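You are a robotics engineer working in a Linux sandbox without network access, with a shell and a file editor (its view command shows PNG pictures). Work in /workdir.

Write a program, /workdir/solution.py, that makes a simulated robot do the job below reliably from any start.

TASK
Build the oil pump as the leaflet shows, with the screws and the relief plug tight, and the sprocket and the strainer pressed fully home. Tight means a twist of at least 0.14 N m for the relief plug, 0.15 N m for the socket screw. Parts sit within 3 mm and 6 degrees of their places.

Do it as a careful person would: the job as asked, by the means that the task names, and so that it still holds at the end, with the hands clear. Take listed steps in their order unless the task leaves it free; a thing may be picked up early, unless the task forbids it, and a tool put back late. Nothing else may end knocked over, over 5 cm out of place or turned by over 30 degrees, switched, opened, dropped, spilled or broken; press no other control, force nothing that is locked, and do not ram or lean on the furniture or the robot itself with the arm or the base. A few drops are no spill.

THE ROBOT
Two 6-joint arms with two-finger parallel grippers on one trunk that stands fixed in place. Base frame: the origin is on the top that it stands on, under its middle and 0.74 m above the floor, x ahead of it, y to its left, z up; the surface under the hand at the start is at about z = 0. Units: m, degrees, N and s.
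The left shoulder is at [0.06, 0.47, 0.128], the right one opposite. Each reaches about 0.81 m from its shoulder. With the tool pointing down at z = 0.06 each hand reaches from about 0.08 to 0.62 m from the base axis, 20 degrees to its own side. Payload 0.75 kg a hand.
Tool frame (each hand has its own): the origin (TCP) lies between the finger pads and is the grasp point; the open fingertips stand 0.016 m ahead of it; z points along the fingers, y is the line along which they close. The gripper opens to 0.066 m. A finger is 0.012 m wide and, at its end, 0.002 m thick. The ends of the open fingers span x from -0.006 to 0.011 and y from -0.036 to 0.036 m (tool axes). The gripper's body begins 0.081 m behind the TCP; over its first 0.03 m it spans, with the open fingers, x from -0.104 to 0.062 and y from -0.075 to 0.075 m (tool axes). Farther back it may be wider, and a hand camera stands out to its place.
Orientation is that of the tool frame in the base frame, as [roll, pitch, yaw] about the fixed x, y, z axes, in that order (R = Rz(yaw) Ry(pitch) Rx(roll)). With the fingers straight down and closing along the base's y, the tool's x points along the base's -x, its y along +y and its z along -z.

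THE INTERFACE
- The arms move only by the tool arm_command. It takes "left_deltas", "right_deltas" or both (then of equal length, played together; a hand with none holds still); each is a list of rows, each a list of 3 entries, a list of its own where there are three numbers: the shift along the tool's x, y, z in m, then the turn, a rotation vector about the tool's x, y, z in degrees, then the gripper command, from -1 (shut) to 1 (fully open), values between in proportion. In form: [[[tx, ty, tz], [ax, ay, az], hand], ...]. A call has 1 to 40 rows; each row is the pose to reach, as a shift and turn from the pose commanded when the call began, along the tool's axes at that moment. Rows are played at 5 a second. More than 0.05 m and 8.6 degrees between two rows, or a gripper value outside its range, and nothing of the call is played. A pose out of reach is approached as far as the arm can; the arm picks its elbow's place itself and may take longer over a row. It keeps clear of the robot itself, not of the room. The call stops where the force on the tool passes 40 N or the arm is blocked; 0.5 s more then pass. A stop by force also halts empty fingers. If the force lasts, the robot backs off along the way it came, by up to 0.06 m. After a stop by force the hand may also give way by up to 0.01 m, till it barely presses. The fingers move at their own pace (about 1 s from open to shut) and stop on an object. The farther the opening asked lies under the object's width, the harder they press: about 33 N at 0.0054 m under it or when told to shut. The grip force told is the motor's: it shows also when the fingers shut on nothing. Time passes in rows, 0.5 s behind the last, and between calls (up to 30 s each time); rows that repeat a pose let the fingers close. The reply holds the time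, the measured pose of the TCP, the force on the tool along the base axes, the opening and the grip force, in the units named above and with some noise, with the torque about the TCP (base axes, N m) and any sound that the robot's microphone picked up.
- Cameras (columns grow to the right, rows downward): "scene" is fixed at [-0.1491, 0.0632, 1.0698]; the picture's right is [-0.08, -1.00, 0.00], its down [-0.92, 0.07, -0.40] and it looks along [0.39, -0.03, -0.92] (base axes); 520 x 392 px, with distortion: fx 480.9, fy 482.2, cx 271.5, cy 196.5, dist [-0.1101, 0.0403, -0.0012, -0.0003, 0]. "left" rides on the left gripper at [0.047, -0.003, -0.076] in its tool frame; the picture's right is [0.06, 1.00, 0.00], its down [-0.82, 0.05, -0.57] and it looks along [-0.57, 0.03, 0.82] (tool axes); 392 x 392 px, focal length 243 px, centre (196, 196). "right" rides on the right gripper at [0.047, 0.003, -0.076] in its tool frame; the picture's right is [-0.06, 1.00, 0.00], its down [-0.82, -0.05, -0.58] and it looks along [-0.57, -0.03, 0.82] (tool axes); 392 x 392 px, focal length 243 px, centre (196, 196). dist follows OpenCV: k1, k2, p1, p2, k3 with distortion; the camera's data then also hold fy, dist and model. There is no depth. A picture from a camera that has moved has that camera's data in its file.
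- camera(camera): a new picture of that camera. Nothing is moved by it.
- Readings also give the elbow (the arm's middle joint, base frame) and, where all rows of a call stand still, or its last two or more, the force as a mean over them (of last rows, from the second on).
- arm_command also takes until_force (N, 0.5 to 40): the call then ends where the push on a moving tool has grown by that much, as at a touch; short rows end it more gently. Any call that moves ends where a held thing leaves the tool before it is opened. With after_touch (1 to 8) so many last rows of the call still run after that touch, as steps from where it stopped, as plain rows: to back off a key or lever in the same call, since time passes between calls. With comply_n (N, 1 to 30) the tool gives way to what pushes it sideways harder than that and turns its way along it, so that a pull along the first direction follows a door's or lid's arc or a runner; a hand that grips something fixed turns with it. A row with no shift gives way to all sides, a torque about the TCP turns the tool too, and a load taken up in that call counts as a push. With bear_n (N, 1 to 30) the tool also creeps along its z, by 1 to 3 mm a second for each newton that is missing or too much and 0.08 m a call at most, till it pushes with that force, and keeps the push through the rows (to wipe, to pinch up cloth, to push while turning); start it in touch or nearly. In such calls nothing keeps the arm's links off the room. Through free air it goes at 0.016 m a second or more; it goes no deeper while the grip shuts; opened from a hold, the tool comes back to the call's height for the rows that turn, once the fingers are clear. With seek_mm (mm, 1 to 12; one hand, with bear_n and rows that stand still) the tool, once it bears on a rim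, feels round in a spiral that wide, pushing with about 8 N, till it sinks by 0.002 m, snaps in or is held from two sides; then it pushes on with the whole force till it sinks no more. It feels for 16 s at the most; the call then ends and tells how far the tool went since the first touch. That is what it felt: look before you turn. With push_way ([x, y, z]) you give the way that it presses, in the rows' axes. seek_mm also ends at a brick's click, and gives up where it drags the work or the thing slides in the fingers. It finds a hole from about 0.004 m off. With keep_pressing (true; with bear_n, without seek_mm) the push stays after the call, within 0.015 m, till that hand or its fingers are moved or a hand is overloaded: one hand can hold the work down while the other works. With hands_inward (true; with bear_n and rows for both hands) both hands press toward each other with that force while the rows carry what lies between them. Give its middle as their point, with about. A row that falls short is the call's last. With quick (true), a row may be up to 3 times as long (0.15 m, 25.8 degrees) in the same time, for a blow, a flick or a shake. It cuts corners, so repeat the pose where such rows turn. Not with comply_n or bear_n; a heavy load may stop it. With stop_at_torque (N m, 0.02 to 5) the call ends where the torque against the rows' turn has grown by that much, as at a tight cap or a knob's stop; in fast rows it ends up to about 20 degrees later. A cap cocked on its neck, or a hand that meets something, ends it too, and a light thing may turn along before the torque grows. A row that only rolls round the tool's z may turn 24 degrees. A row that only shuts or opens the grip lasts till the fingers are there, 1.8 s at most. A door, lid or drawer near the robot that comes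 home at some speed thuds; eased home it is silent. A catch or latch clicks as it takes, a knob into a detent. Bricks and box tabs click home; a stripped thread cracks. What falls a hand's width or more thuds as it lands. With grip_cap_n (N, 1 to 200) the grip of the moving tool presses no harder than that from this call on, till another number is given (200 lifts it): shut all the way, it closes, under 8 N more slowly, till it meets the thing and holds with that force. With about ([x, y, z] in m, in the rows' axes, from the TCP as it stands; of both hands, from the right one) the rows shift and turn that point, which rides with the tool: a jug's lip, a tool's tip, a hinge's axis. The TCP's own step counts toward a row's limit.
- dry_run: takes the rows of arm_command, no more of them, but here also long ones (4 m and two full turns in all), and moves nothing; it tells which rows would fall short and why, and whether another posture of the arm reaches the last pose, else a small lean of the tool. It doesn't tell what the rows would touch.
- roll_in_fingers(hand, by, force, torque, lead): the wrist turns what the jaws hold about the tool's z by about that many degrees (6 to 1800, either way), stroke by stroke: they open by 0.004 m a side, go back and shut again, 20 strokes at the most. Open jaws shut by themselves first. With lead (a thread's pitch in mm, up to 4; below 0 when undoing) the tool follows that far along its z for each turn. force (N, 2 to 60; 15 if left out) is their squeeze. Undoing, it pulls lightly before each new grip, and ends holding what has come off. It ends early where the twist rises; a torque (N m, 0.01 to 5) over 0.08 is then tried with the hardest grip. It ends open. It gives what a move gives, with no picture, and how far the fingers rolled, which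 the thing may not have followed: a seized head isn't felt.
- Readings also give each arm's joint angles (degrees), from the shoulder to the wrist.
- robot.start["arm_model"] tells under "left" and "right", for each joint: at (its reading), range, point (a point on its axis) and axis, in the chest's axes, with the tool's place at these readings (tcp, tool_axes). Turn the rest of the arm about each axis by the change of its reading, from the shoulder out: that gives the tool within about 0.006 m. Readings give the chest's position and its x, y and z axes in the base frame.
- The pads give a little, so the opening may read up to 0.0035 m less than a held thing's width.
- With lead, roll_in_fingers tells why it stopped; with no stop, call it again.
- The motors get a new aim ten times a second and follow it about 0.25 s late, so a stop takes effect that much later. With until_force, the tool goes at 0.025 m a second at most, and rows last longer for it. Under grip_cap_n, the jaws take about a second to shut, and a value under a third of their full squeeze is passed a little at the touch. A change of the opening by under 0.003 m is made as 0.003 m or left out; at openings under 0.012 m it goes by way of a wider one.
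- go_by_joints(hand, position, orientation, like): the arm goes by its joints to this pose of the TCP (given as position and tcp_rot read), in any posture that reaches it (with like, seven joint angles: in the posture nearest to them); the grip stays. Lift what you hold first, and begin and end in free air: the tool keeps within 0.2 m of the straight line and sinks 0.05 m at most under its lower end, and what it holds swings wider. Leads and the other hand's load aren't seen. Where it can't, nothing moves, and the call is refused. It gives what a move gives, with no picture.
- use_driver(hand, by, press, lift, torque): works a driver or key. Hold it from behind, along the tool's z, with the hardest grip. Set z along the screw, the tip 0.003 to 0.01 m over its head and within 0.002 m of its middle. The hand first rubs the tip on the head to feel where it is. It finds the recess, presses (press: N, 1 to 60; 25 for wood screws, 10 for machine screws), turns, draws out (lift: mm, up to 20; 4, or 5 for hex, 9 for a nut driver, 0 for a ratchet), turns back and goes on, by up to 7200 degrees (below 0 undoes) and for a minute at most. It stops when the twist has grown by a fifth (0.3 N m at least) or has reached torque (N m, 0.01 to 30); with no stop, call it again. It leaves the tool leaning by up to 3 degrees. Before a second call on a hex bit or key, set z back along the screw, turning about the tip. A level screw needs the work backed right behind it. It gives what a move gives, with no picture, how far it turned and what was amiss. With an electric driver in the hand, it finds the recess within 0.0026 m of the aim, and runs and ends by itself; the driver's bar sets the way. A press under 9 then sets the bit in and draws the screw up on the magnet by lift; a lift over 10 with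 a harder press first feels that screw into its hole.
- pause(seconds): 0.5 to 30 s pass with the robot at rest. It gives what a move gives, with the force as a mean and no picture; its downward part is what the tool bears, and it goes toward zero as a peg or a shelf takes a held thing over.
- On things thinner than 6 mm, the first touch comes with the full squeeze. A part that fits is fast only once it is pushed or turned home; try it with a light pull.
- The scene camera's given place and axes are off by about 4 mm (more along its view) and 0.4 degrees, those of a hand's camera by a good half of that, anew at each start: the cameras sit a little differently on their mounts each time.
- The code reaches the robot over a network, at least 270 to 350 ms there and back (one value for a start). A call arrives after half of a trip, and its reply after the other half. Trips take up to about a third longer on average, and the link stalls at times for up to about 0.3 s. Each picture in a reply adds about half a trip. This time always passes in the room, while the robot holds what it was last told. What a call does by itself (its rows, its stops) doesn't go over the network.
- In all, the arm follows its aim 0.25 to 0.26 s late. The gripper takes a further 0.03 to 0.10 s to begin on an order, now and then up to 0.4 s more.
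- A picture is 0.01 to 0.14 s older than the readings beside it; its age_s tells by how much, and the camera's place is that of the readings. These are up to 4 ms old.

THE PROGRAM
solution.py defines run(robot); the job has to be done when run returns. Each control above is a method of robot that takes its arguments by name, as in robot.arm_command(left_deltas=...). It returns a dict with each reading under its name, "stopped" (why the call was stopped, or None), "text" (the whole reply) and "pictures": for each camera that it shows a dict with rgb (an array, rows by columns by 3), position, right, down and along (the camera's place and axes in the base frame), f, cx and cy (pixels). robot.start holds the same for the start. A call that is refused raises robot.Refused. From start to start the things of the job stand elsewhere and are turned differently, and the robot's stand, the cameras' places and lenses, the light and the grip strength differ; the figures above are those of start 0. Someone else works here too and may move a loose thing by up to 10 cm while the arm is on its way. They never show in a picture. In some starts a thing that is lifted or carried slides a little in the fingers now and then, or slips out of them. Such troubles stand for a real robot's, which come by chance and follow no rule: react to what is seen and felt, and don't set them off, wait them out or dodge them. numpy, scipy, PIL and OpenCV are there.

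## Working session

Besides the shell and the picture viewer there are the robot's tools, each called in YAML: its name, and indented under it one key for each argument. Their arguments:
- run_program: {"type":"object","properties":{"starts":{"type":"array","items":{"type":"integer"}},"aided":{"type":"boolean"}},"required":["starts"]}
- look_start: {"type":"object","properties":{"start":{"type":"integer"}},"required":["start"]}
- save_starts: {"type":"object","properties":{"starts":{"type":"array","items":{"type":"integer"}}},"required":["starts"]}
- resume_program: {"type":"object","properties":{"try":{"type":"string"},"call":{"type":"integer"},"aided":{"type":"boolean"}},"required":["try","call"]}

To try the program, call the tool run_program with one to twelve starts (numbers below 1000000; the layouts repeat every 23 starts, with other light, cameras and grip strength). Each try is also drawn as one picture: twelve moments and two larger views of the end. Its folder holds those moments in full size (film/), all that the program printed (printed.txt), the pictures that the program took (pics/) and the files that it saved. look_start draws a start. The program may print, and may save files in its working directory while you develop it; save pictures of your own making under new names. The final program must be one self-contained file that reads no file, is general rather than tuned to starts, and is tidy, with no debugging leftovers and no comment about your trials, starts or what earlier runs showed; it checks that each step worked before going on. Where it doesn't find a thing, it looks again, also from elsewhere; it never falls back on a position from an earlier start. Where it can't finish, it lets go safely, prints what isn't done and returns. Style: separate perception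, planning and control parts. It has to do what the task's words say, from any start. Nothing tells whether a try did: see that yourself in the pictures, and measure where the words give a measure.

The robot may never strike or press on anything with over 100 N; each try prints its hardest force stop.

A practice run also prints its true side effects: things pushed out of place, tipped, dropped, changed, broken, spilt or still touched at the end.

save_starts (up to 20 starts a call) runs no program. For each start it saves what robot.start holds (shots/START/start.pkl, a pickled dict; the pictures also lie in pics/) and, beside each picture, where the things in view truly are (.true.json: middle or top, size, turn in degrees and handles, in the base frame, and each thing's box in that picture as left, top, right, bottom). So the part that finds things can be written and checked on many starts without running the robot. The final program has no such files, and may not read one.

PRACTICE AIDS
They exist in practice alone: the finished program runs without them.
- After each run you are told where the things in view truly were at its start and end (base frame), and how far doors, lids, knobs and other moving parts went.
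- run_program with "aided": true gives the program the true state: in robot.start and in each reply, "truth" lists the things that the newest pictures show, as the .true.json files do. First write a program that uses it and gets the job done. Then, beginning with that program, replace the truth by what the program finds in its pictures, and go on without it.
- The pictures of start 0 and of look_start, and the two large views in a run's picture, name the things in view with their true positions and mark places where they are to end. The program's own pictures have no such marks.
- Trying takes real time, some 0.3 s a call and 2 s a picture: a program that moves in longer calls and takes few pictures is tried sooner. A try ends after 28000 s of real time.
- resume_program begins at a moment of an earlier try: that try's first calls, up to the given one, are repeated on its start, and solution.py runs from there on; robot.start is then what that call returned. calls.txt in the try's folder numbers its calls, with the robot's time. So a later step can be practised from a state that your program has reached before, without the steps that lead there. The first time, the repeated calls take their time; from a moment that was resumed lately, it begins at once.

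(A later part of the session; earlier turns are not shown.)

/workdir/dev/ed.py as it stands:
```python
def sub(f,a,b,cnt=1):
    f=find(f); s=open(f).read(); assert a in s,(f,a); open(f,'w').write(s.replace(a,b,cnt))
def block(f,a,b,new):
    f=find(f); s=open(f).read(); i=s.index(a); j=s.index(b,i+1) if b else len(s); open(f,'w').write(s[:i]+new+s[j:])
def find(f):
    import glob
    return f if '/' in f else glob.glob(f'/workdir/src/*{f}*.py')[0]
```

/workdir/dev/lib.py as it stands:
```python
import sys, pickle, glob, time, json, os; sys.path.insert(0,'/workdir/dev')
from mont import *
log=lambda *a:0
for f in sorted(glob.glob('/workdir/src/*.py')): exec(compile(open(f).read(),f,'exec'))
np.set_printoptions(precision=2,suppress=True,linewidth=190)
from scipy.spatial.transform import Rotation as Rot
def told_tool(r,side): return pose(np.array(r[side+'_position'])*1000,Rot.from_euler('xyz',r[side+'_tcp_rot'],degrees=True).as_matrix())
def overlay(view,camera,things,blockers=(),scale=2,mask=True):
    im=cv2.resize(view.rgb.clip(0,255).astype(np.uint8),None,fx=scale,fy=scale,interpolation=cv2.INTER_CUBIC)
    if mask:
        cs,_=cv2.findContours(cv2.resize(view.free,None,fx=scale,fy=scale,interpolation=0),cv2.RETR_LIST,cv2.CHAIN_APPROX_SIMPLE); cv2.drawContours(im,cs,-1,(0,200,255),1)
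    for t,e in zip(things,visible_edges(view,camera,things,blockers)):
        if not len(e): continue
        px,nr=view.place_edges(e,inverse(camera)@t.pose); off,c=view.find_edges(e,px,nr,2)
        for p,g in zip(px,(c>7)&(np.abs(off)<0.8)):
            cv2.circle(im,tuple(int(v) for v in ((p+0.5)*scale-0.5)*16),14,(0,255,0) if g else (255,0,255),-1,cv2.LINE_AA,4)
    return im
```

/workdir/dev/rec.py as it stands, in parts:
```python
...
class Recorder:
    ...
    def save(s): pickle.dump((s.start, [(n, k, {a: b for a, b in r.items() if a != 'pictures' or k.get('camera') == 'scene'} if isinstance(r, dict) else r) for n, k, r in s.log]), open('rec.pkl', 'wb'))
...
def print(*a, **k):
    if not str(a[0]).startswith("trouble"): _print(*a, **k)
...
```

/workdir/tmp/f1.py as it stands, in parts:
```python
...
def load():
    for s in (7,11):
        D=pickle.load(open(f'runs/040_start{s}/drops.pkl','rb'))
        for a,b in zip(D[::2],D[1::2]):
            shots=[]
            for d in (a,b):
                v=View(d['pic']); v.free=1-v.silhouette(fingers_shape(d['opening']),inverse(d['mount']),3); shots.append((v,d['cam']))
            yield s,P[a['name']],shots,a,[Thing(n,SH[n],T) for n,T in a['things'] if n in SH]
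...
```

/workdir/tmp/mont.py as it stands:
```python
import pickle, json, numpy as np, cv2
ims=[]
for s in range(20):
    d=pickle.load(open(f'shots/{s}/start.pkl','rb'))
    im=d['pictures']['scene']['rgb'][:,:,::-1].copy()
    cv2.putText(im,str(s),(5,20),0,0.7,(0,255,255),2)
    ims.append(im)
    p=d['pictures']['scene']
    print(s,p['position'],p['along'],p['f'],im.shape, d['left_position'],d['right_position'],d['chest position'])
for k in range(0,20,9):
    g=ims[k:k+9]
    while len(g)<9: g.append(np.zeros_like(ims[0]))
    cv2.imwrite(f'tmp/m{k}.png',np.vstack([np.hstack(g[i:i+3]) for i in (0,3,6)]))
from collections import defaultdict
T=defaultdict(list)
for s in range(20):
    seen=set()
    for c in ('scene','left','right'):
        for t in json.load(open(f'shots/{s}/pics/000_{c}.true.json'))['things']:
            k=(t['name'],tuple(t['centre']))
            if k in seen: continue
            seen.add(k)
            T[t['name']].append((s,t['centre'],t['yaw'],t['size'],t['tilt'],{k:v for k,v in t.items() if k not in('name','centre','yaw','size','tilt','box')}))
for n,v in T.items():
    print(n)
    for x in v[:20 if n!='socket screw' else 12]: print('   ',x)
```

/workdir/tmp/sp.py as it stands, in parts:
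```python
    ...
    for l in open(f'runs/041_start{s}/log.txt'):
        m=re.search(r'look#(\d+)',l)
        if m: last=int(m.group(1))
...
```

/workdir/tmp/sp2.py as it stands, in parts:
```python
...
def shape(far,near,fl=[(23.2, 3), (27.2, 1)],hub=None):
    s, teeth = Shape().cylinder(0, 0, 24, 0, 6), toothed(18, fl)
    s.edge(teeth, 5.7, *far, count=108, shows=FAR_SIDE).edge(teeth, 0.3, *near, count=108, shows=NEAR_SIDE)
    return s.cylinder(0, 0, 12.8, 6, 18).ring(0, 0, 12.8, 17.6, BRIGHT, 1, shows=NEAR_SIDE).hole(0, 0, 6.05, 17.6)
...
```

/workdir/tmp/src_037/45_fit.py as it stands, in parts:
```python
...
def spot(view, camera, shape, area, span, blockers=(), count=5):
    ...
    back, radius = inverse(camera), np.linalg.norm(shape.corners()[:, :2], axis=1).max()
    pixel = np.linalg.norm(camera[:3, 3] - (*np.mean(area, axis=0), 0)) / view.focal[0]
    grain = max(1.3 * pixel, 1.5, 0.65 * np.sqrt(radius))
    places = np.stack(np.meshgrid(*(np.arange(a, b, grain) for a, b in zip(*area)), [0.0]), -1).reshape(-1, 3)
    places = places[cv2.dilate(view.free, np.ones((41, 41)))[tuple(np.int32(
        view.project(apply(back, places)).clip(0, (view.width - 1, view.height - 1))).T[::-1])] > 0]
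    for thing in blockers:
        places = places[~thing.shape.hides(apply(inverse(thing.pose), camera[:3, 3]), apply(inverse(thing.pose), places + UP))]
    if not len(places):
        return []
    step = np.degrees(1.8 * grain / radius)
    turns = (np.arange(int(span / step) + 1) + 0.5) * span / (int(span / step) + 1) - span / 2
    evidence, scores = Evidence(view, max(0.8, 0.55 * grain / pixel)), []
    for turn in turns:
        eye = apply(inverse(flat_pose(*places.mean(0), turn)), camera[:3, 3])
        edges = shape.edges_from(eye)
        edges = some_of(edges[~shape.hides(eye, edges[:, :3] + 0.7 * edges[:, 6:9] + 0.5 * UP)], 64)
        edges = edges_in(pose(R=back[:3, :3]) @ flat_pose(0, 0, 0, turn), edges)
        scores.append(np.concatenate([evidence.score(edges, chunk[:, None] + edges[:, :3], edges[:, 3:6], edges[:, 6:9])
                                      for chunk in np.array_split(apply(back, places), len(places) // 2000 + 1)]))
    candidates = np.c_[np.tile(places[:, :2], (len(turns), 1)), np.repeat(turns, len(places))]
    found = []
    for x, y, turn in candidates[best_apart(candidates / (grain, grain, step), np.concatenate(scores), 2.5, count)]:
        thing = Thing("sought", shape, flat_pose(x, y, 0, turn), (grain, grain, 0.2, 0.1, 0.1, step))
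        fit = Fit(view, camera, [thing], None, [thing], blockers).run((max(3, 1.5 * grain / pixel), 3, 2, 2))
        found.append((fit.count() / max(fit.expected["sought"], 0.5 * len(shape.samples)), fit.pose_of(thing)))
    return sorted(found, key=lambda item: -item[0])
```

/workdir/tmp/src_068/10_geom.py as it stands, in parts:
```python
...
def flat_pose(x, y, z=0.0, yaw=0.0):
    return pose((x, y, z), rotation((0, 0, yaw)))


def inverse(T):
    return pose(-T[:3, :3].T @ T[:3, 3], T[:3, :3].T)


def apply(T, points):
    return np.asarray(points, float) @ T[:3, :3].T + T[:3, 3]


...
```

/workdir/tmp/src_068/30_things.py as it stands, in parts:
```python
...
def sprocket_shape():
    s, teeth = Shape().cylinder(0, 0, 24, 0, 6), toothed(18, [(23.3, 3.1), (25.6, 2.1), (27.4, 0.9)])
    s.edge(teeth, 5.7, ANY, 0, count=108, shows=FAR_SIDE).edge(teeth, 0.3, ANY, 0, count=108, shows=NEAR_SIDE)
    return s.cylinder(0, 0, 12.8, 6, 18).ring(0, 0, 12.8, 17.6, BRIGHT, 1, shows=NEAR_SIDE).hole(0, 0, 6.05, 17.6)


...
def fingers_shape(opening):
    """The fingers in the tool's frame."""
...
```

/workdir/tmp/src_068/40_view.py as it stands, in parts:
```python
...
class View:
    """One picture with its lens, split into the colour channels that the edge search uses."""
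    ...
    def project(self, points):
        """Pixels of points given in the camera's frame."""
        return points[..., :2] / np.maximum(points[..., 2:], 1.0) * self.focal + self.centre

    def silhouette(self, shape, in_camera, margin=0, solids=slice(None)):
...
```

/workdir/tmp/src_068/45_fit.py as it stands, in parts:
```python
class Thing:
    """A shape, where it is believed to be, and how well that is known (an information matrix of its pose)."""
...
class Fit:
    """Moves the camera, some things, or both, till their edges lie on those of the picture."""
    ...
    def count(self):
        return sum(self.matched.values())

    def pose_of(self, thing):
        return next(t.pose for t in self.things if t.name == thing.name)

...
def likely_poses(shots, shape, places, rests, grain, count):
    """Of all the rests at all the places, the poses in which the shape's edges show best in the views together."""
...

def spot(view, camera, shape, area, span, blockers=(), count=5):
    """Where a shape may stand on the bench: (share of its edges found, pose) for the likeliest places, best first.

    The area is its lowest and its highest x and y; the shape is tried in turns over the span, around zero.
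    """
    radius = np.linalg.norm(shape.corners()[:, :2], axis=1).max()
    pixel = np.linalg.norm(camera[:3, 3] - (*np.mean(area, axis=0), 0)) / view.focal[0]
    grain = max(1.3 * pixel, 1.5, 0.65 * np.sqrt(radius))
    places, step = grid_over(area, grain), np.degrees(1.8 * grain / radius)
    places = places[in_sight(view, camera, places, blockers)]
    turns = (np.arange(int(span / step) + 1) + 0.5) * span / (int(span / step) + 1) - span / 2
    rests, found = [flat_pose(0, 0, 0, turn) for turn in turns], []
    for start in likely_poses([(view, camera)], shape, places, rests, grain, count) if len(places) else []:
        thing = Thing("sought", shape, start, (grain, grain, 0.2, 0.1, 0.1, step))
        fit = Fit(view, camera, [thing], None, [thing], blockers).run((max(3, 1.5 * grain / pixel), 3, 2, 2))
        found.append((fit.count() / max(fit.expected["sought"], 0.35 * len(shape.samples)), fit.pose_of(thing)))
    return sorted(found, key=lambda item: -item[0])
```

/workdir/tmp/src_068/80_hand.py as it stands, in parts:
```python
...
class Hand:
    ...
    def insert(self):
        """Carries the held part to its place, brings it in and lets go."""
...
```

```bash
cd /workdir; cat > tmp/s1.py <<'E'
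exec(open('/workdir/dev/lib.py').read())
from PIL import Image
ims=[]
for run,n,xy in (('066_start153',139,(212,-363)),('064_start116',186,(251,-293)),('071_start176',136,(218,-368))):
    l=pickle.load(open(f'runs/{run}/log.pkl','rb'))[n]
    v=View(l[2]['pictures'][l[1]]); v.free=1-v.silhouette(fingers_shape(l[5]),inverse(l[4]),3); cam=l[3]; sh=sprocket_shape()
    f=spot(v,cam,sh,np.array(xy)+np.outer((-1,1),(110,110)),20,(),3); print(run,[round(s,2) for s,_ in f])
    im=overlay(v,cam,[Thing('x',sh,f[0][1])],scale=4,mask=False); x,y=np.int32(v.project(apply(inverse(cam)@f[0][1],(0,0,5)))*4)
    ims.append(np.pad(im,((240,240),(240,240),(0,0)))[y:y+480,x:x+480])
Image.fromarray(np.hstack(ims)).save('tmp/a.png')
E
python tmp/s1.py
```

```text
066_start153 [0.78, 0.16, 0.16]Traceback (most recent call last):
  File "/workdir/tmp/s1.py", line 5, in <module>
    l=pickle.load(open(f'runs/{run}/log.pkl','rb'))[n]
                  ~~~~^^^^^^^^^^^^^^^^^^^^^^^^^^^^
FileNotFoundError: [Errno 2] No such file or directory: 'runs/064_start116/log.pkl'
```

View /workdir/tmp/a.png

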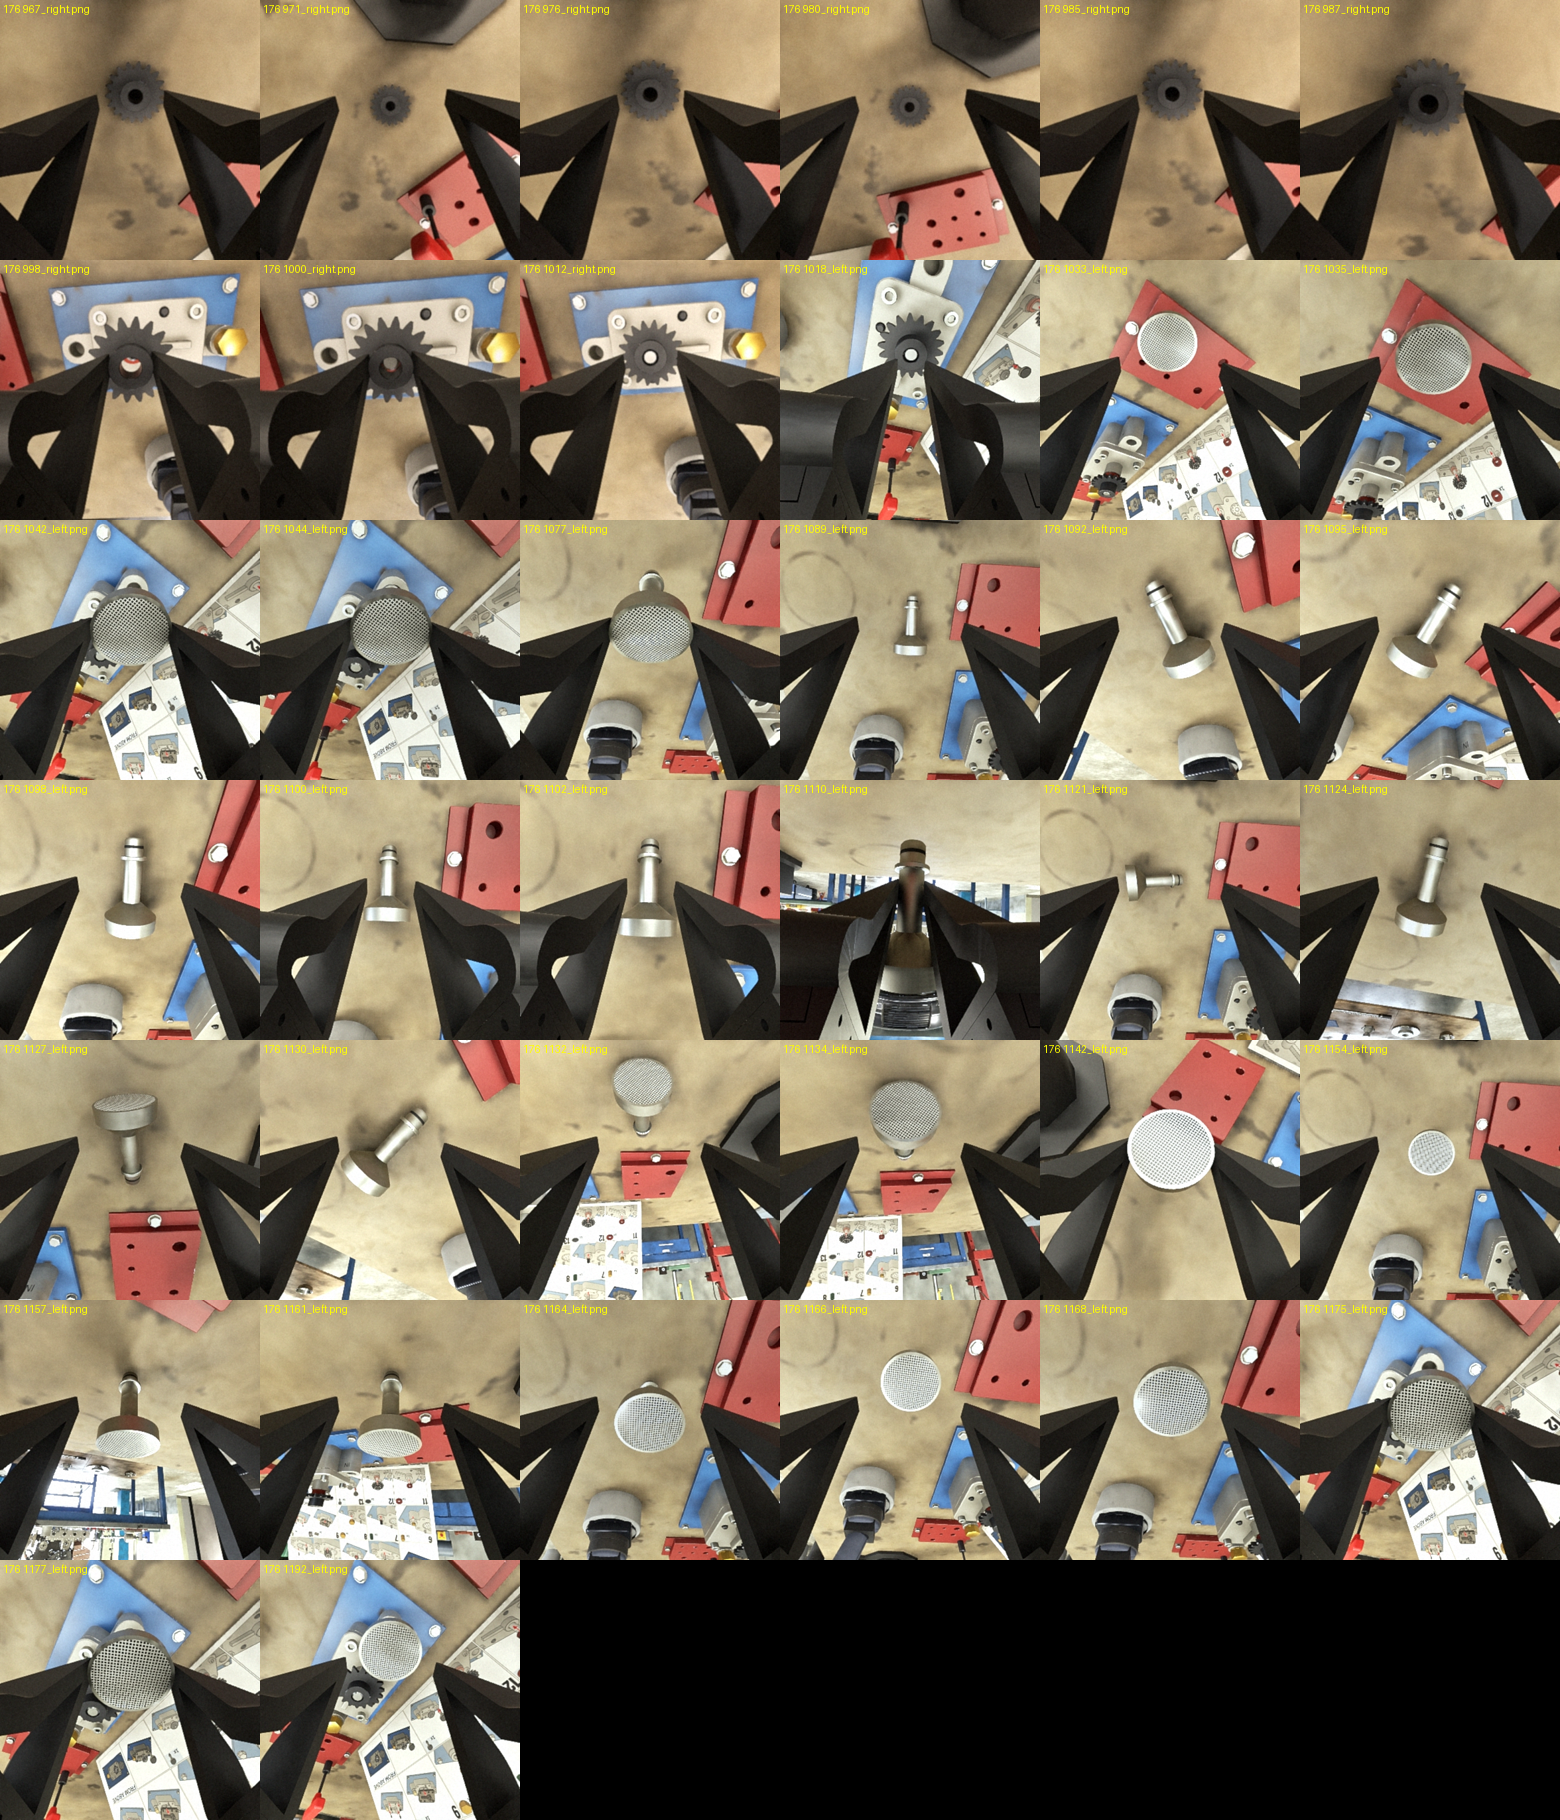

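```bash
cd /workdir; python - <<'E'
import sys; sys.path.insert(0,'dev')
from ed import *
sub('src/45_fit.py','''    rests, found = [flat_pose(0, 0, 0, turn) for turn in turns], []
    for start in likely_poses([(view, camera)], shape, places, rests, grain, count) if len(places) else []:
        thing = Thing("sought", shape, start, (grain, grain, 0.2, 0.1, 0.1, step))
        fit = Fit(view, camera, [thing], None, [thing], blockers).run((max(3, 1.5 * grain / pixel), 3, 2, 2))
        found.append((fit.count() / max(fit.expected["sought"], 0.35 * len(shape.samples)), fit.pose_of(thing)))
    return sorted(found, key=lambda item: -item[0])
''','''    if not len(places):
        return []

    def fitted(start):
        thing = Thing("sought", shape, start, (grain, grain, 0.2, 0.1, 0.1, step))
        fit = Fit(view, camera, [thing], None, [thing], blockers).run((max(3, 1.5 * grain / pixel), 3, 2, 2))
        return fit.count() / max(fit.expected["sought"], 0.35 * len(shape.samples)), fit.pose_of(thing)

    starts = likely_poses([(view, camera)], shape, places, [flat_pose(0, 0, 0, turn) for turn in turns], grain, count)
    best, *others = sorted(map(fitted, starts), key=lambda item: -item[0])
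    if 0 < span < 2 * step:  # teeth that are finer than the search may have settled out of step
        again = [fitted(best[1] @ flat_pose(0, 0, 0, span * k / 3)) for k in (-1, 0, 1)]
        best = max(best, *again, key=lambda item: item[0])
    return [best, *others]
''')
E
cat > tmp/s2.py <<'E'
exec(open('/workdir/dev/lib.py').read())
import re
new=spot
s=open('tmp/src_068/45_fit.py').read(); exec(s[s.index('def spot('):]); old=spot
rng=np.random.default_rng(0); sh=sprocket_shape(); A=[];B=[];FA=[];FB=[]
for f in sorted(glob.glob('runs/066*/log.pkl')+glob.glob('runs/071*/log.pkl')):
    L=pickle.load(open(f,'rb')); n=None
    for line in open(f.replace('.pkl','.txt')):
        if m:=re.search(r'look#(\d+)',line): n=int(m[1])
        if m:=re.search(r'scan (sprocket|cover) \[([\d.]+).*?\] \[([^\]]*)\] true-believed \[([^\]]*)\]',line):
            if np.linalg.norm([float(x) for x in m[4].split()])>8: continue
            l=L[n]; v=View(l[2]['pictures'][l[1]]); v.free=1-v.silhouette(fingers_shape(l[5]),inverse(l[4]),3); xy=np.array(m[3].split(),float)
            for k in range(6 if m[1]=='sprocket' else 2):
                area=xy+rng.uniform(-3,3,2)+np.outer((-1,1),(70,70))
                a,b=(fn(v,l[3],sh,area,20,(),3)[0][0] for fn in (old,new))
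                (A if m[1]=='sprocket' else FA).append(a); (B if m[1]=='sprocket' else FB).append(b)
for X in (A,B): print(len(X),np.sort(X)[:12].round(2),np.median(X).round(2))
for X in (FA,FB): print('false',np.sort(X)[-5:].round(2))
E
head -3 dev/lib.py; OMP_NUM_THREADS=1 timeout 550 python tmp/s2.py
```

```text
import sys, pickle, glob, time, json, os; sys.path.insert(0,'/workdir/dev')
from mont import *
log=lambda *a:0
228 [0.25 0.27 0.31 0.33 0.35 0.36 0.43 0.43 0.49 0.49 0.49 0.49] 0.79
228 [0.49 0.49 0.49 0.49 0.49 0.51 0.54 0.54 0.54 0.54 0.54 0.54] 0.8
false [0.27 0.27 0.28 0.28 0.29]
false [0.28 0.29 0.3  0.31 0.32]
```

```bash
cd /workdir; python - <<'E'
import itertools
L=[l.split() for l in open('runs/068_start172/calls.txt')]
print(' '.join(f"{g[0][0]}@{g[0][1]}:{k[:3]}x{len(g)}" for k,g in ((k,list(g)) for k,g in itertools.groupby(L[85:435],lambda l:l[3]))))
E
grep -h "idler gear left cost" runs/071*/log.txt | cut -c1-100; grep "dry" runs/071_start172/log.txt | sed -n '1,200p' | cut -c10-150 | awk '{$1="";print}' | sort | uniq | sed -n '1~9p'
```

```text
86@167.4:camx1 87@169.6:armx1 88@169.9:dryx10 98@175.2:armx1 99@175.6:dryx2 101@177.3:armx1 102@177.6:dryx2 104@179.4:armx1 105@179.7:dryx2 107@181.6:armx1 108@181.9:dryx2 110@183.7:armx1 111@184.0:dryx2 113@185.6:armx1 114@185.9:dryx1 115@187.3:armx1 116@187.7:dryx1 117@189.2:armx1 118@189.6:dryx1 119@191.0:armx1 120@191.4:dryx1 121@192.8:armx1 122@193.2:dryx3 125@195.5:armx1 126@195.9:dryx9 135@203.2:armx1 136@204.3:go_x2 138@207.7:armx2 140@212.4:dryx10 150@217.6:armx1 151@217.9:dryx2 153@219.7:armx1 154@220.0:dryx2 156@221.9:armx1 157@222.2:dryx2 159@224.3:armx1 160@224.6:dryx1 161@226.0:armx1 162@226.3:dryx1 163@227.8:armx1 164@228.2:dryx2 166@230.0:armx1 167@230.4:dryx2 169@232.2:armx1 170@232.5:dryx1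 171@233.9:armx1 172@234.3:dryx1 173@235.9:armx1 174@236.2:dryx1 175@237.7:armx1 176@238.0:dryx1 177@239.5:armx1 178@239.9:dryx2 180@241.7:armx1 181@242.0:dryx4 185@244.5:armx1 186@244.8:dryx2 188@246.8:armx1 189@247.2:dryx4 193@249.8:armx1 194@250.2:dryx2 196@251.9:armx1 197@252.2:dryx2 199@256.1:armx1 200@256.4:camx1 201@258.6:armx1 202@259.6:go_x2 204@264.7:armx1 205@265.3:dryx10 215@270.4:armx1 216@270.8:dryx2 218@272.4:armx1 219@272.8:dryx2 221@274.6:armx1 222@275.0:dryx2 224@277.0:armx1 225@277.5:dryx1 226@279.0:armx1 227@279.4:dryx1 228@280.8:armx1 229@281.2:dryx2 231@283.1:armx1 232@283.4:dryx2 234@285.3:armx1 235@285.7:dryx1 236@287.2:armx1 237@287.5:dryx1 238@289.1:armx1 239@289.4:dryx1 240@290.9:armx1 241@291.3:dryx1 242@292.7:armx1 243@293.0:dryx2 245@294.8:armx1 246@295.1:dryx2 248@297.1:armx1 249@297.4:dryx3 252@299.5:armx1 253@299.9:dryx3 256@302.0:armx1 257@302.3:dryx5 262@305.5:armx1 263@305.8:dryx3 266@307.9:armx1 267@308.3:dryx2 269@311.4:armx1 270@312.4:go_x2 272@315.6:armx3 275@321.7:dryx10 285@327.0:armx1 286@327.4:dryx2 288@329.1:armx1 289@329.5:dryx2 291@331.3:armx1 292@331.7:dryx2 294@333.5:armx1 295@333.9:dryx1 296@335.3:armx1 297@335.7:dryx1 298@337.0:armx1 299@337.4:dryx1 300@338.8:armx1 301@339.1:dryx1 302@340.7:armx1 303@341.1:dryx1 304@342.5:armx1 305@342.9:dryx1 306@344.2:armx1 307@344.5:dryx1 308@345.8:armx1 309@346.2:dryx1 310@347.8:armx1 311@348.2:dryx1 312@349.6:armx1 313@349.9:dryx1 314@351.4:armx1 315@351.7:dryx2 317@353.5:armx1 318@353.8:dryx2 320@355.8:armx1 321@356.1:dryx3 324@358.3:armx1 325@358.8:dryx3 328@360.9:armx1 329@361.3:dryx5 334@364.3:armx1 335@364.6:dryx3 338@366.8:armx1 339@367.1:dryx2 341@370.5:armx1 342@371.6:go_x2 344@375.1:armx3 347@381.3:dryx10 357@386.8:armx1 358@387.1:dryx2 360@388.9:armx1 361@389.2:dryx2 363@391.0:armx1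 364@391.3:dryx2 366@393.3:armx1 367@393.6:dryx1 368@395.1:armx1 369@395.5:dryx1 370@396.9:armx1 371@397.3:dryx1 372@398.8:armx1 373@399.1:dryx1 374@400.6:armx1 375@400.9:dryx1 376@402.3:armx1 377@402.7:dryx1 378@404.3:armx1 379@404.6:dryx1 380@406.2:armx1 381@406.5:dryx1 382@408.1:armx1 383@408.4:dryx1 384@409.9:armx1 385@410.3:dryx1 386@411.5:armx1 387@411.8:dryx2 389@413.7:armx1 390@414.0:dryx2 392@416.3:armx1 393@416.6:dryx3 396@418.8:armx1 397@419.2:dryx3 400@421.4:armx1 401@421.8:dryx5 406@425.0:armx1 407@425.4:dryx3 410@427.6:armx1 411@427.9:dryx2 413@431.9:armx1 414@432.3:camx1 415@435.7:armx1 416@436.0:camx1 417@437.8:armx7 424@449.1:go_x1 425@451.6:armx3 428@460.2:camx1 429@462.9:armx7
 193    239 idler gear left cost 14.17 tool [180.   -33.    76.61] turn None tilt 0
 218    289 idler gear left cost 0.0 tool [180.   -0.   90.2] turn 299.68 tilt 0.0
  91    171 idler gear left cost 0.01 tool [-180.      0.    121.31] turn 340.22 tilt 0.0
 108    224 idler gear left cost 0.0 tool [-180.      0.    177.73] turn 259.41 tilt 0.0
 164    335 idler gear left cost 8.23 tool [180.   -24.    83.56] turn 339.41 tilt 0.0
  88    162 idler gear left cost 0.62 tool [180.   -0.  115.6] turn 300.47 tilt 0.0
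 162    200 idler gear left cost 13.95 tool [180.   -33.    76.23] turn None tilt 0
 184    253 idler gear left cost 0.0 tool [180.    -0.    89.88] turn 299.85 tilt 0.0
  90    168 idler gear left cost 0.0 tool [180.    -0.   120.55] turn 339.9 tilt 0.0
 192    246 idler gear left cost 13.42 tool [180.   -33.    76.65] turn None tilt 0
 214    297 idler gear left cost 0.0 tool [180.    -0.    89.78] turn 299.53 tilt 0.0
 102    182 idler gear left cost 0.0 tool [180.    0.  121.1] turn 339.93 tilt 0.0
 156    208 idler gear left cost 14.1 tool [-180.    -33.     77.34] turn None tilt 0
 177    262 idler gear left cost 0.0 tool [180.  -0.  90.] turn 299.92 tilt 0.0
 177    231 idler gear left cost 13.94 tool [180.   -33.    76.61] turn None tilt 0
 197    252 idler gear left cost 1.11 tool [180.   -14.    64.42] turn 340.27 tilt 0.0
 dry [ 180. -0. -139.68] every row is in reach
 dry [-180. -45. 36.61] left hand would fall short: row 7 (row 7: the arm would meet the robot's body; short by 0.024 m and 1.0
 dry [180. -24. 56.61] left hand would fall short: row 7 (row 7: the arm would meet the robot's body; short by 0.029 m and 1.0 deg
 dry [180. -33. 76.61] left hand would fall short: row 7 (row 7: the arm would meet the robot's body; short by 0.012 m and 1.0 deg
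```

```bash
cd /workdir && cmp solution.py tmp/solution_068.py && echo same && wc solution.py && diff -r src tmp/src_068 | head -60; ls
```

```text
same
  2663  16146 136583 solution.py
diff -r src/45_fit.py tmp/src_068/45_fit.py
227,230c227,228
<     if not len(places):
<         return []
< 
<     def fitted(start):
---
>     rests, found = [flat_pose(0, 0, 0, turn) for turn in turns], []
>     for start in likely_poses([(view, camera)], shape, places, rests, grain, count) if len(places) else []:
233,240c231,232
<         return fit.count() / max(fit.expected["sought"], 0.35 * len(shape.samples)), fit.pose_of(thing)
< 
<     starts = likely_poses([(view, camera)], shape, places, [flat_pose(0, 0, 0, turn) for turn in turns], grain, count)
<     best, *others = sorted(map(fitted, starts), key=lambda item: -item[0])
<     if 0 < span < 2 * step:  # teeth that are finer than the search may have settled out of step
<         again = [fitted(best[1] @ flat_pose(0, 0, 0, span * k / 3)) for k in (-1, 0, 1)]
<         best = max(best, *again, key=lambda item: item[0])
<     return [best, *others]
---
>         found.append((fit.count() / max(fit.expected["sought"], 0.35 * len(shape.samples)), fit.pose_of(thing)))
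>     return sorted(found, key=lambda item: -item[0])
__pycache__
dev
old
pics
runs
shots
solution.py
src
start0
tmp
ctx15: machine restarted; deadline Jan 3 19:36
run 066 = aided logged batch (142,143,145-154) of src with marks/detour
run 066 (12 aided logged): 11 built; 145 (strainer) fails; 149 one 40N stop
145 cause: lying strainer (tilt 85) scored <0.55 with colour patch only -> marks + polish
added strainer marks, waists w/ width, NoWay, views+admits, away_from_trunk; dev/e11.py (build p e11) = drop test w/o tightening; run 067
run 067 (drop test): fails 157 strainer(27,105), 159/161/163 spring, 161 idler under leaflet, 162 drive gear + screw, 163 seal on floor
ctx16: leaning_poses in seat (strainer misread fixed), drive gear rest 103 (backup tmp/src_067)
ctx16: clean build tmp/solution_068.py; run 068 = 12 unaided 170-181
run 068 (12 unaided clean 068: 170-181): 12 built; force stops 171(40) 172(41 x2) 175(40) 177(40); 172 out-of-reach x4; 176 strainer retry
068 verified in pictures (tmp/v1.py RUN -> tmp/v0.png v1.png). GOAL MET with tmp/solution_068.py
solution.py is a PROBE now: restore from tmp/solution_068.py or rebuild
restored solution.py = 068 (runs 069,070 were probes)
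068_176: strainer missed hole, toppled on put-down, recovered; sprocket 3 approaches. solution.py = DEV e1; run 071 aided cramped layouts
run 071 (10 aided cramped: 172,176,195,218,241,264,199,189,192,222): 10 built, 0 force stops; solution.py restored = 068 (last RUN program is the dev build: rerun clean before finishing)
```

```bash
cd /workdir && wc -l src/* && grep -n "TRIES\|def admits\|def fetch\|def pick\|admits(" src/*.py
```

```text
    16 src/00_head.py
   139 src/10_geom.py
   187 src/20_shape.py
   192 src/30_things.py
    84 src/35_parts.py
    88 src/40_view.py
   242 src/45_fit.py
    61 src/55_bench.py
   207 src/56_search.py
    45 src/57_overview.py
   289 src/58_planner.py
    78 src/60_chain.py
    63 src/62_calibration.py
   276 src/65_arm.py
    50 src/67_eye.py
   454 src/80_hand.py
   239 src/90_job.py
  2710 total
src/58_planner.py:101:                       if np.isfinite(picks[k]) and self.arm.admits(part.pose @ holds[k], part.width + SPARE_OPENING))
src/58_planner.py:132:    def picks(self, part):
src/58_planner.py:147:                       if np.isfinite(plan.cost) and self.arm.admits(part.pose @ plan.hold, width + plan.spare))
src/58_planner.py:228:        return (tool for cost, tool in options[:8] if np.isfinite(cost) and self.arm.admits(tool, Arm.FULL_OPENING))
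src/65_arm.py:150:    def admits(self, tool, opening):
src/80_hand.py:126:    def pick(self, part, plan):
src/90_job.py:6:    TRIES = 8
src/90_job.py:36:        for self.attempt in range(self.TRIES):
src/90_job.py:155:    def fetch(self, part):
```

```bash
cd /workdir && cat src/90_job.py
```

```text
# ---------------------------------------------------------------------------------------------------------
# The job
# ---------------------------------------------------------------------------------------------------------

class Job:
    TRIES = 8

    def __init__(self, robot):
        arms = [Arm(robot, side) for side in ("left", "right")]
        self.robot, self.bench = robot, Bench([arm.chain.points[1] for arm in arms])
        self.overview = Overview(robot, self.bench)
        self.hands = [Hand(robot, arm, self.bench) for arm in arms]
        self.active, self.attempt = None, 0

    def steps(self):
        """The steps in the leaflet's order: (what it does, how, with what)."""
        steps = [("find the things on the bench", self.survey)]
        steps += [(f"find the {hand.side} hand's place", self.get_bearings, hand) for hand in self.hands]
        for _, alike in itertools.groupby(self.bench.parts, lambda part: part.lead):
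            alike = list(alike)
            steps += [(f"fit the {part.name}", self.fit, part) for part in alike]
            steps += [(f"tighten the {part.name}", self.tighten, part) for part in alike if part.lead]
        return steps

    def do(self):
        """Does the steps; gives those that are not done."""
        steps = self.steps()
        while steps and self.persist(*steps[0][1:]):
            dev_step(self, steps[0][0], len(self.steps()) - len(steps))  #DEV
            steps.pop(0)
        self.persist(self.clear_hands)
        return [step[0] for step in steps]

    def persist(self, step, *things):
        """Tries a step till it works, each time from the state that the last try has left."""
        for self.attempt in range(self.TRIES):
            try:
                if self.attempt and self.active:
                    self.active.back_off()
                if self.active and self.active.held and (self.attempt > 1 or self.active.plan.turn is None):
                    self.active.put_down()
                step(*things)
                return True
            except (Trouble, self.robot.Refused) as trouble:
                print(f"trouble: {trouble}")
                dev_trouble(self, trouble)  #DEV
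        return False

    def rest_pose(self, hand):
        return hand.planner.beside_shoulder(215, -20, 240)

    def use(self, hand):
        """Gives the bench to one hand."""
        if self.active not in (None, hand):
            self.active.travel(self.rest_pose(self.active))
        self.active = hand

    def clear_hands(self):
        if self.active:
            self.active.back_off()
            if self.active.held:
                self.active.put_down()
        self.use(None)

    def survey(self):
        """Finds the things on the bench with the fixed camera, moving the arms out of its view."""
        for hand in self.hands:
            hand.arm.relax()
        for radius, bearing in ((215, -20), (340, 0), (215, -20)):
            for hand in self.hands:
                hand.arm.follow([hand.arm.chain.reach(hand.planner.beside_shoulder(radius, bearing, 240))])
            self.overview.shoot()
            if bearing < 0 and (share := self.overview.find_fixtures()) > 0.5:
                break
        if share < 0.3:
            raise Trouble("the pump body, a tray or the leaflet doesn't show")
        for part in self.bench.loose():
            part.pose = next((T for share, T in self.overview.places_of(part) if share > 0.45), None)
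        dev_survey(self)  #DEV

    def get_bearings(self, hand):
        """Lets a hand find its camera's place on it, its own place over the bench, and its tray."""
        arm, bench, inward = hand.arm, self.bench, -np.sign(hand.arm.chain.points[1][1])
        self.use(hand)
        for ahead in (175, 150, 200):
            arm.follow([arm.chain.reach(pose((ahead, -300 * inward, 200), pointing_down(0, -20)))])
            if hand.eye.learn_mount(25) and hand.eye.learn_mount(66):
                break
        else:
            raise Trouble(f"the {hand.side} hand's camera doesn't show its fingers")
        body, tray, fixes = apply(bench.body.pose, (0, 0, 40)), bench.trays[hand.side], 0
        for yaw, distance in ((50, 270), (95, 200), (20, 240), (70, 220)):
            if fixes < 2 and hand.go_to_see(body, distance, yaw=yaw * inward):
                fixes += hand.look()[1] is not None
        if fixes < 2:
            raise Trouble(f"the {hand.side} hand's camera doesn't show the pump body")
        for yaw, distance in ((10, 260), (50, 230), (30, 280), (75, 250)):
            if fixes < 4 and hand.go_to_see((body + tray.pose[:3, 3]) / 2, distance, yaw=yaw * inward):
                fit = hand.look(tray)[1]
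                if fit and fit.share(tray) > 0.4:
                    tray.pose, tray.information = fit.pose_of(tray), np.linalg.inv(fit.covariance_of(tray))
                    fixes += 1
        if fixes < 3:
            raise Trouble(f"the {hand.side} hand's camera doesn't show its tray")
        tray.information = None
        bench.seat_parts()
        dev_survey(self)  #DEV

    def places_to_look(self, part):
        """Where it was, where the fixed camera suspects it, and then wherever it is likeliest to be still."""
        if part.pose is not None:
            yield apply(part.pose, part.middle)
        if part.where == LOOSE:
            self.use(None)
            self.overview.shoot(afresh=True)
            yield from [T[:3, 3] for share, T in self.overview.places_of(part)[:3] if share > 0.28]
            part.sweep.note_seen(*self.overview.unhidden())
        for _ in range(30):
            yield part.sweep.next_place()

    def find(self, part):
        """Looks from place to place, at first for an upright part if it should be one; each try goes on from the last."""
        part.sweep = part.sweep or Sweep(self.bench, part)
        for place in self.places_to_look(part):
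            hand = self.hands[int(place[1] < self.bench.body.pose[1, 3] - 80)]
            if np.linalg.norm(hand.planner.outward_to(place)) < 110:
                continue
            self.use(hand)
            try:
                if hand.go_to_see(place, 215, next(part.sweep.turns)):
                    view = hand.look()[0]
                    part.sweep.note_seen(view, hand.eye.camera()[0], place, Sweep.REACH)
                    if (hand.hunt if part.where == LOST else hand.scan)(part, view, place):
                        return
            except Trouble as trouble:
                print(f"trouble: {trouble}")
                dev_trouble(self, trouble)  #DEV
                hand.back_off()
        part.sweep.dead_ends.clear()
        if part.where == LOOSE:
            part.where, part.sweep = LOST, None
        raise Trouble(f"the {part.name} is nowhere to be seen")

    def plan(self, part):
        """The best plan for a part, and the hand for it."""
        for way in (Planner.fitting, Planner.rescue)[int(tilt_of(part.pose) > 3):]:
            plans = [way(hand.planner, part) for hand in self.hands]
            if np.isfinite(min(plans).cost):
                return min(plans), self.hands[plans.index(min(plans))]
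        if part.sweep:
            part.sweep.dead_ends.append(apply(part.pose, part.middle))
        part.where, part.pose = (LOST, part.pose) if part.seat or part.where == ASTRAY else (LOOSE, None)
        raise Trouble(f"the {part.name} can't be taken")

    def fetch(self, part):
        """Takes a part with the hand that fits it best; one that lies badly is first set down better."""
        missing = part.pose is None
        for _ in range(6):
            if missing or part.where == LOST:
                self.find(part)
            plan, hand = self.plan(part)
            log(part.name, hand.side, "cost", plan.cost, "tool", to_angles((part.pose @ plan.hold)[:3, :3]), "turn", plan.turn, "tilt", plan.tilt)  #DEV
            self.use(hand)
            try:
                missing = not hand.pick(part, plan)
            except Trouble:
                part.failed_holds.append((hand.side, plan.hold))
                if part.sweep and hand.arm.opening < 2:
                    part.sweep.dead_ends.append(apply(part.pose, part.middle))
                if part.where == ASTRAY or (part.where == SEATED and len(part.failed_holds) > 1):
                    part.where = LOST
                raise
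            if hand.held and plan.turn is not None:
                return
            if hand.held:
                hand.put_down()
        raise Trouble(f"the {part.name} can't be taken")

    def fit(self, part):
        """Puts a part in its place and makes sure that it is home."""
        if part.where not in (HELD, PLACED):
            self.fetch(part)
        if part.where == HELD:
            self.active.insert()
        rise = self.active.measure(part)
        if part.snaps and self.active.arm.has_heard("snap"):
            return
        if rise is None and not (part.lead or part.sinks):
            rise = self.active.measure_from_round_about(part)
        if not (self.check_thread(part, rise) if part.lead else part.sinks or rise is not None):
            part.where = LOST
            raise Trouble(f"the {part.name} isn't in its place")
        if part.push or (not part.lead and rise is not None and abs(rise) >= 2.5):
            self.press_home(part, rise)

    def check_thread(self, part, rise):
        """Rights a threaded part till it shows upright in its place; tells whether it is there at all."""
        felt = []
        while (rise is None or part.pose[2, 3] + rise > part.let_go + 3) and len(felt) < (4 if any(felt) else 2):
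            self.use(self.hands[0])
            felt.append(Turner(self.active, part, 15).straighten(crosswise=len(felt) % 2))
            rise = self.active.measure(part)
        if rise is not None and rise > 3:
            part.pose = shifted(part.pose, UP * rise)
        return rise is not None or any(felt)

    def press_home(self, part, rise):
        self.use(self.hands[0])
        left = self.active.press_home(part, rise)
        log("OVER", part.name, left)  #DEV
        if left < -3 and not part.sinks:
            part.where = LOST
            raise Trouble(f"the {part.name} isn't in its place")
        if left > part.leeway and not self.active.arm.has_heard("snap"):
            if left > (12 if part.push else 4):
                part.where = STUCK
                part.pose = shifted(part.pose, UP * (part.pressed_at[1] + left - part.height - part.home))
            raise Trouble(f"the {part.name} stays {left:.1f} mm over its place")

    def tighten(self, part):
        if part.where != PLACED:
            self.fit(part)
        self.use(self.hands[0])
        if self.attempt:
            Turner(self.active, part).hover()
            self.check_thread(part, self.active.measure(part))
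        if self.attempt == 3 and self.active.measure_from_round_about(part) is None:
            part.where = LOST
            raise Trouble(f"the {part.name} isn't in its place")
        twist = Turner(self.active, part).run()
        log("TWIST", part.name, twist)  #DEV
        if twist < part.tight + 0.045:
            raise Trouble(f"the {part.name} has borne only {twist:.2f} N m")
        print(f"The {part.name} is tightened with {twist:.2f} N m.")


def run(robot):
    left = Job(robot).do()
    print("Not done: " + "; ".join(left) if left else "The oil pump is built.")
```

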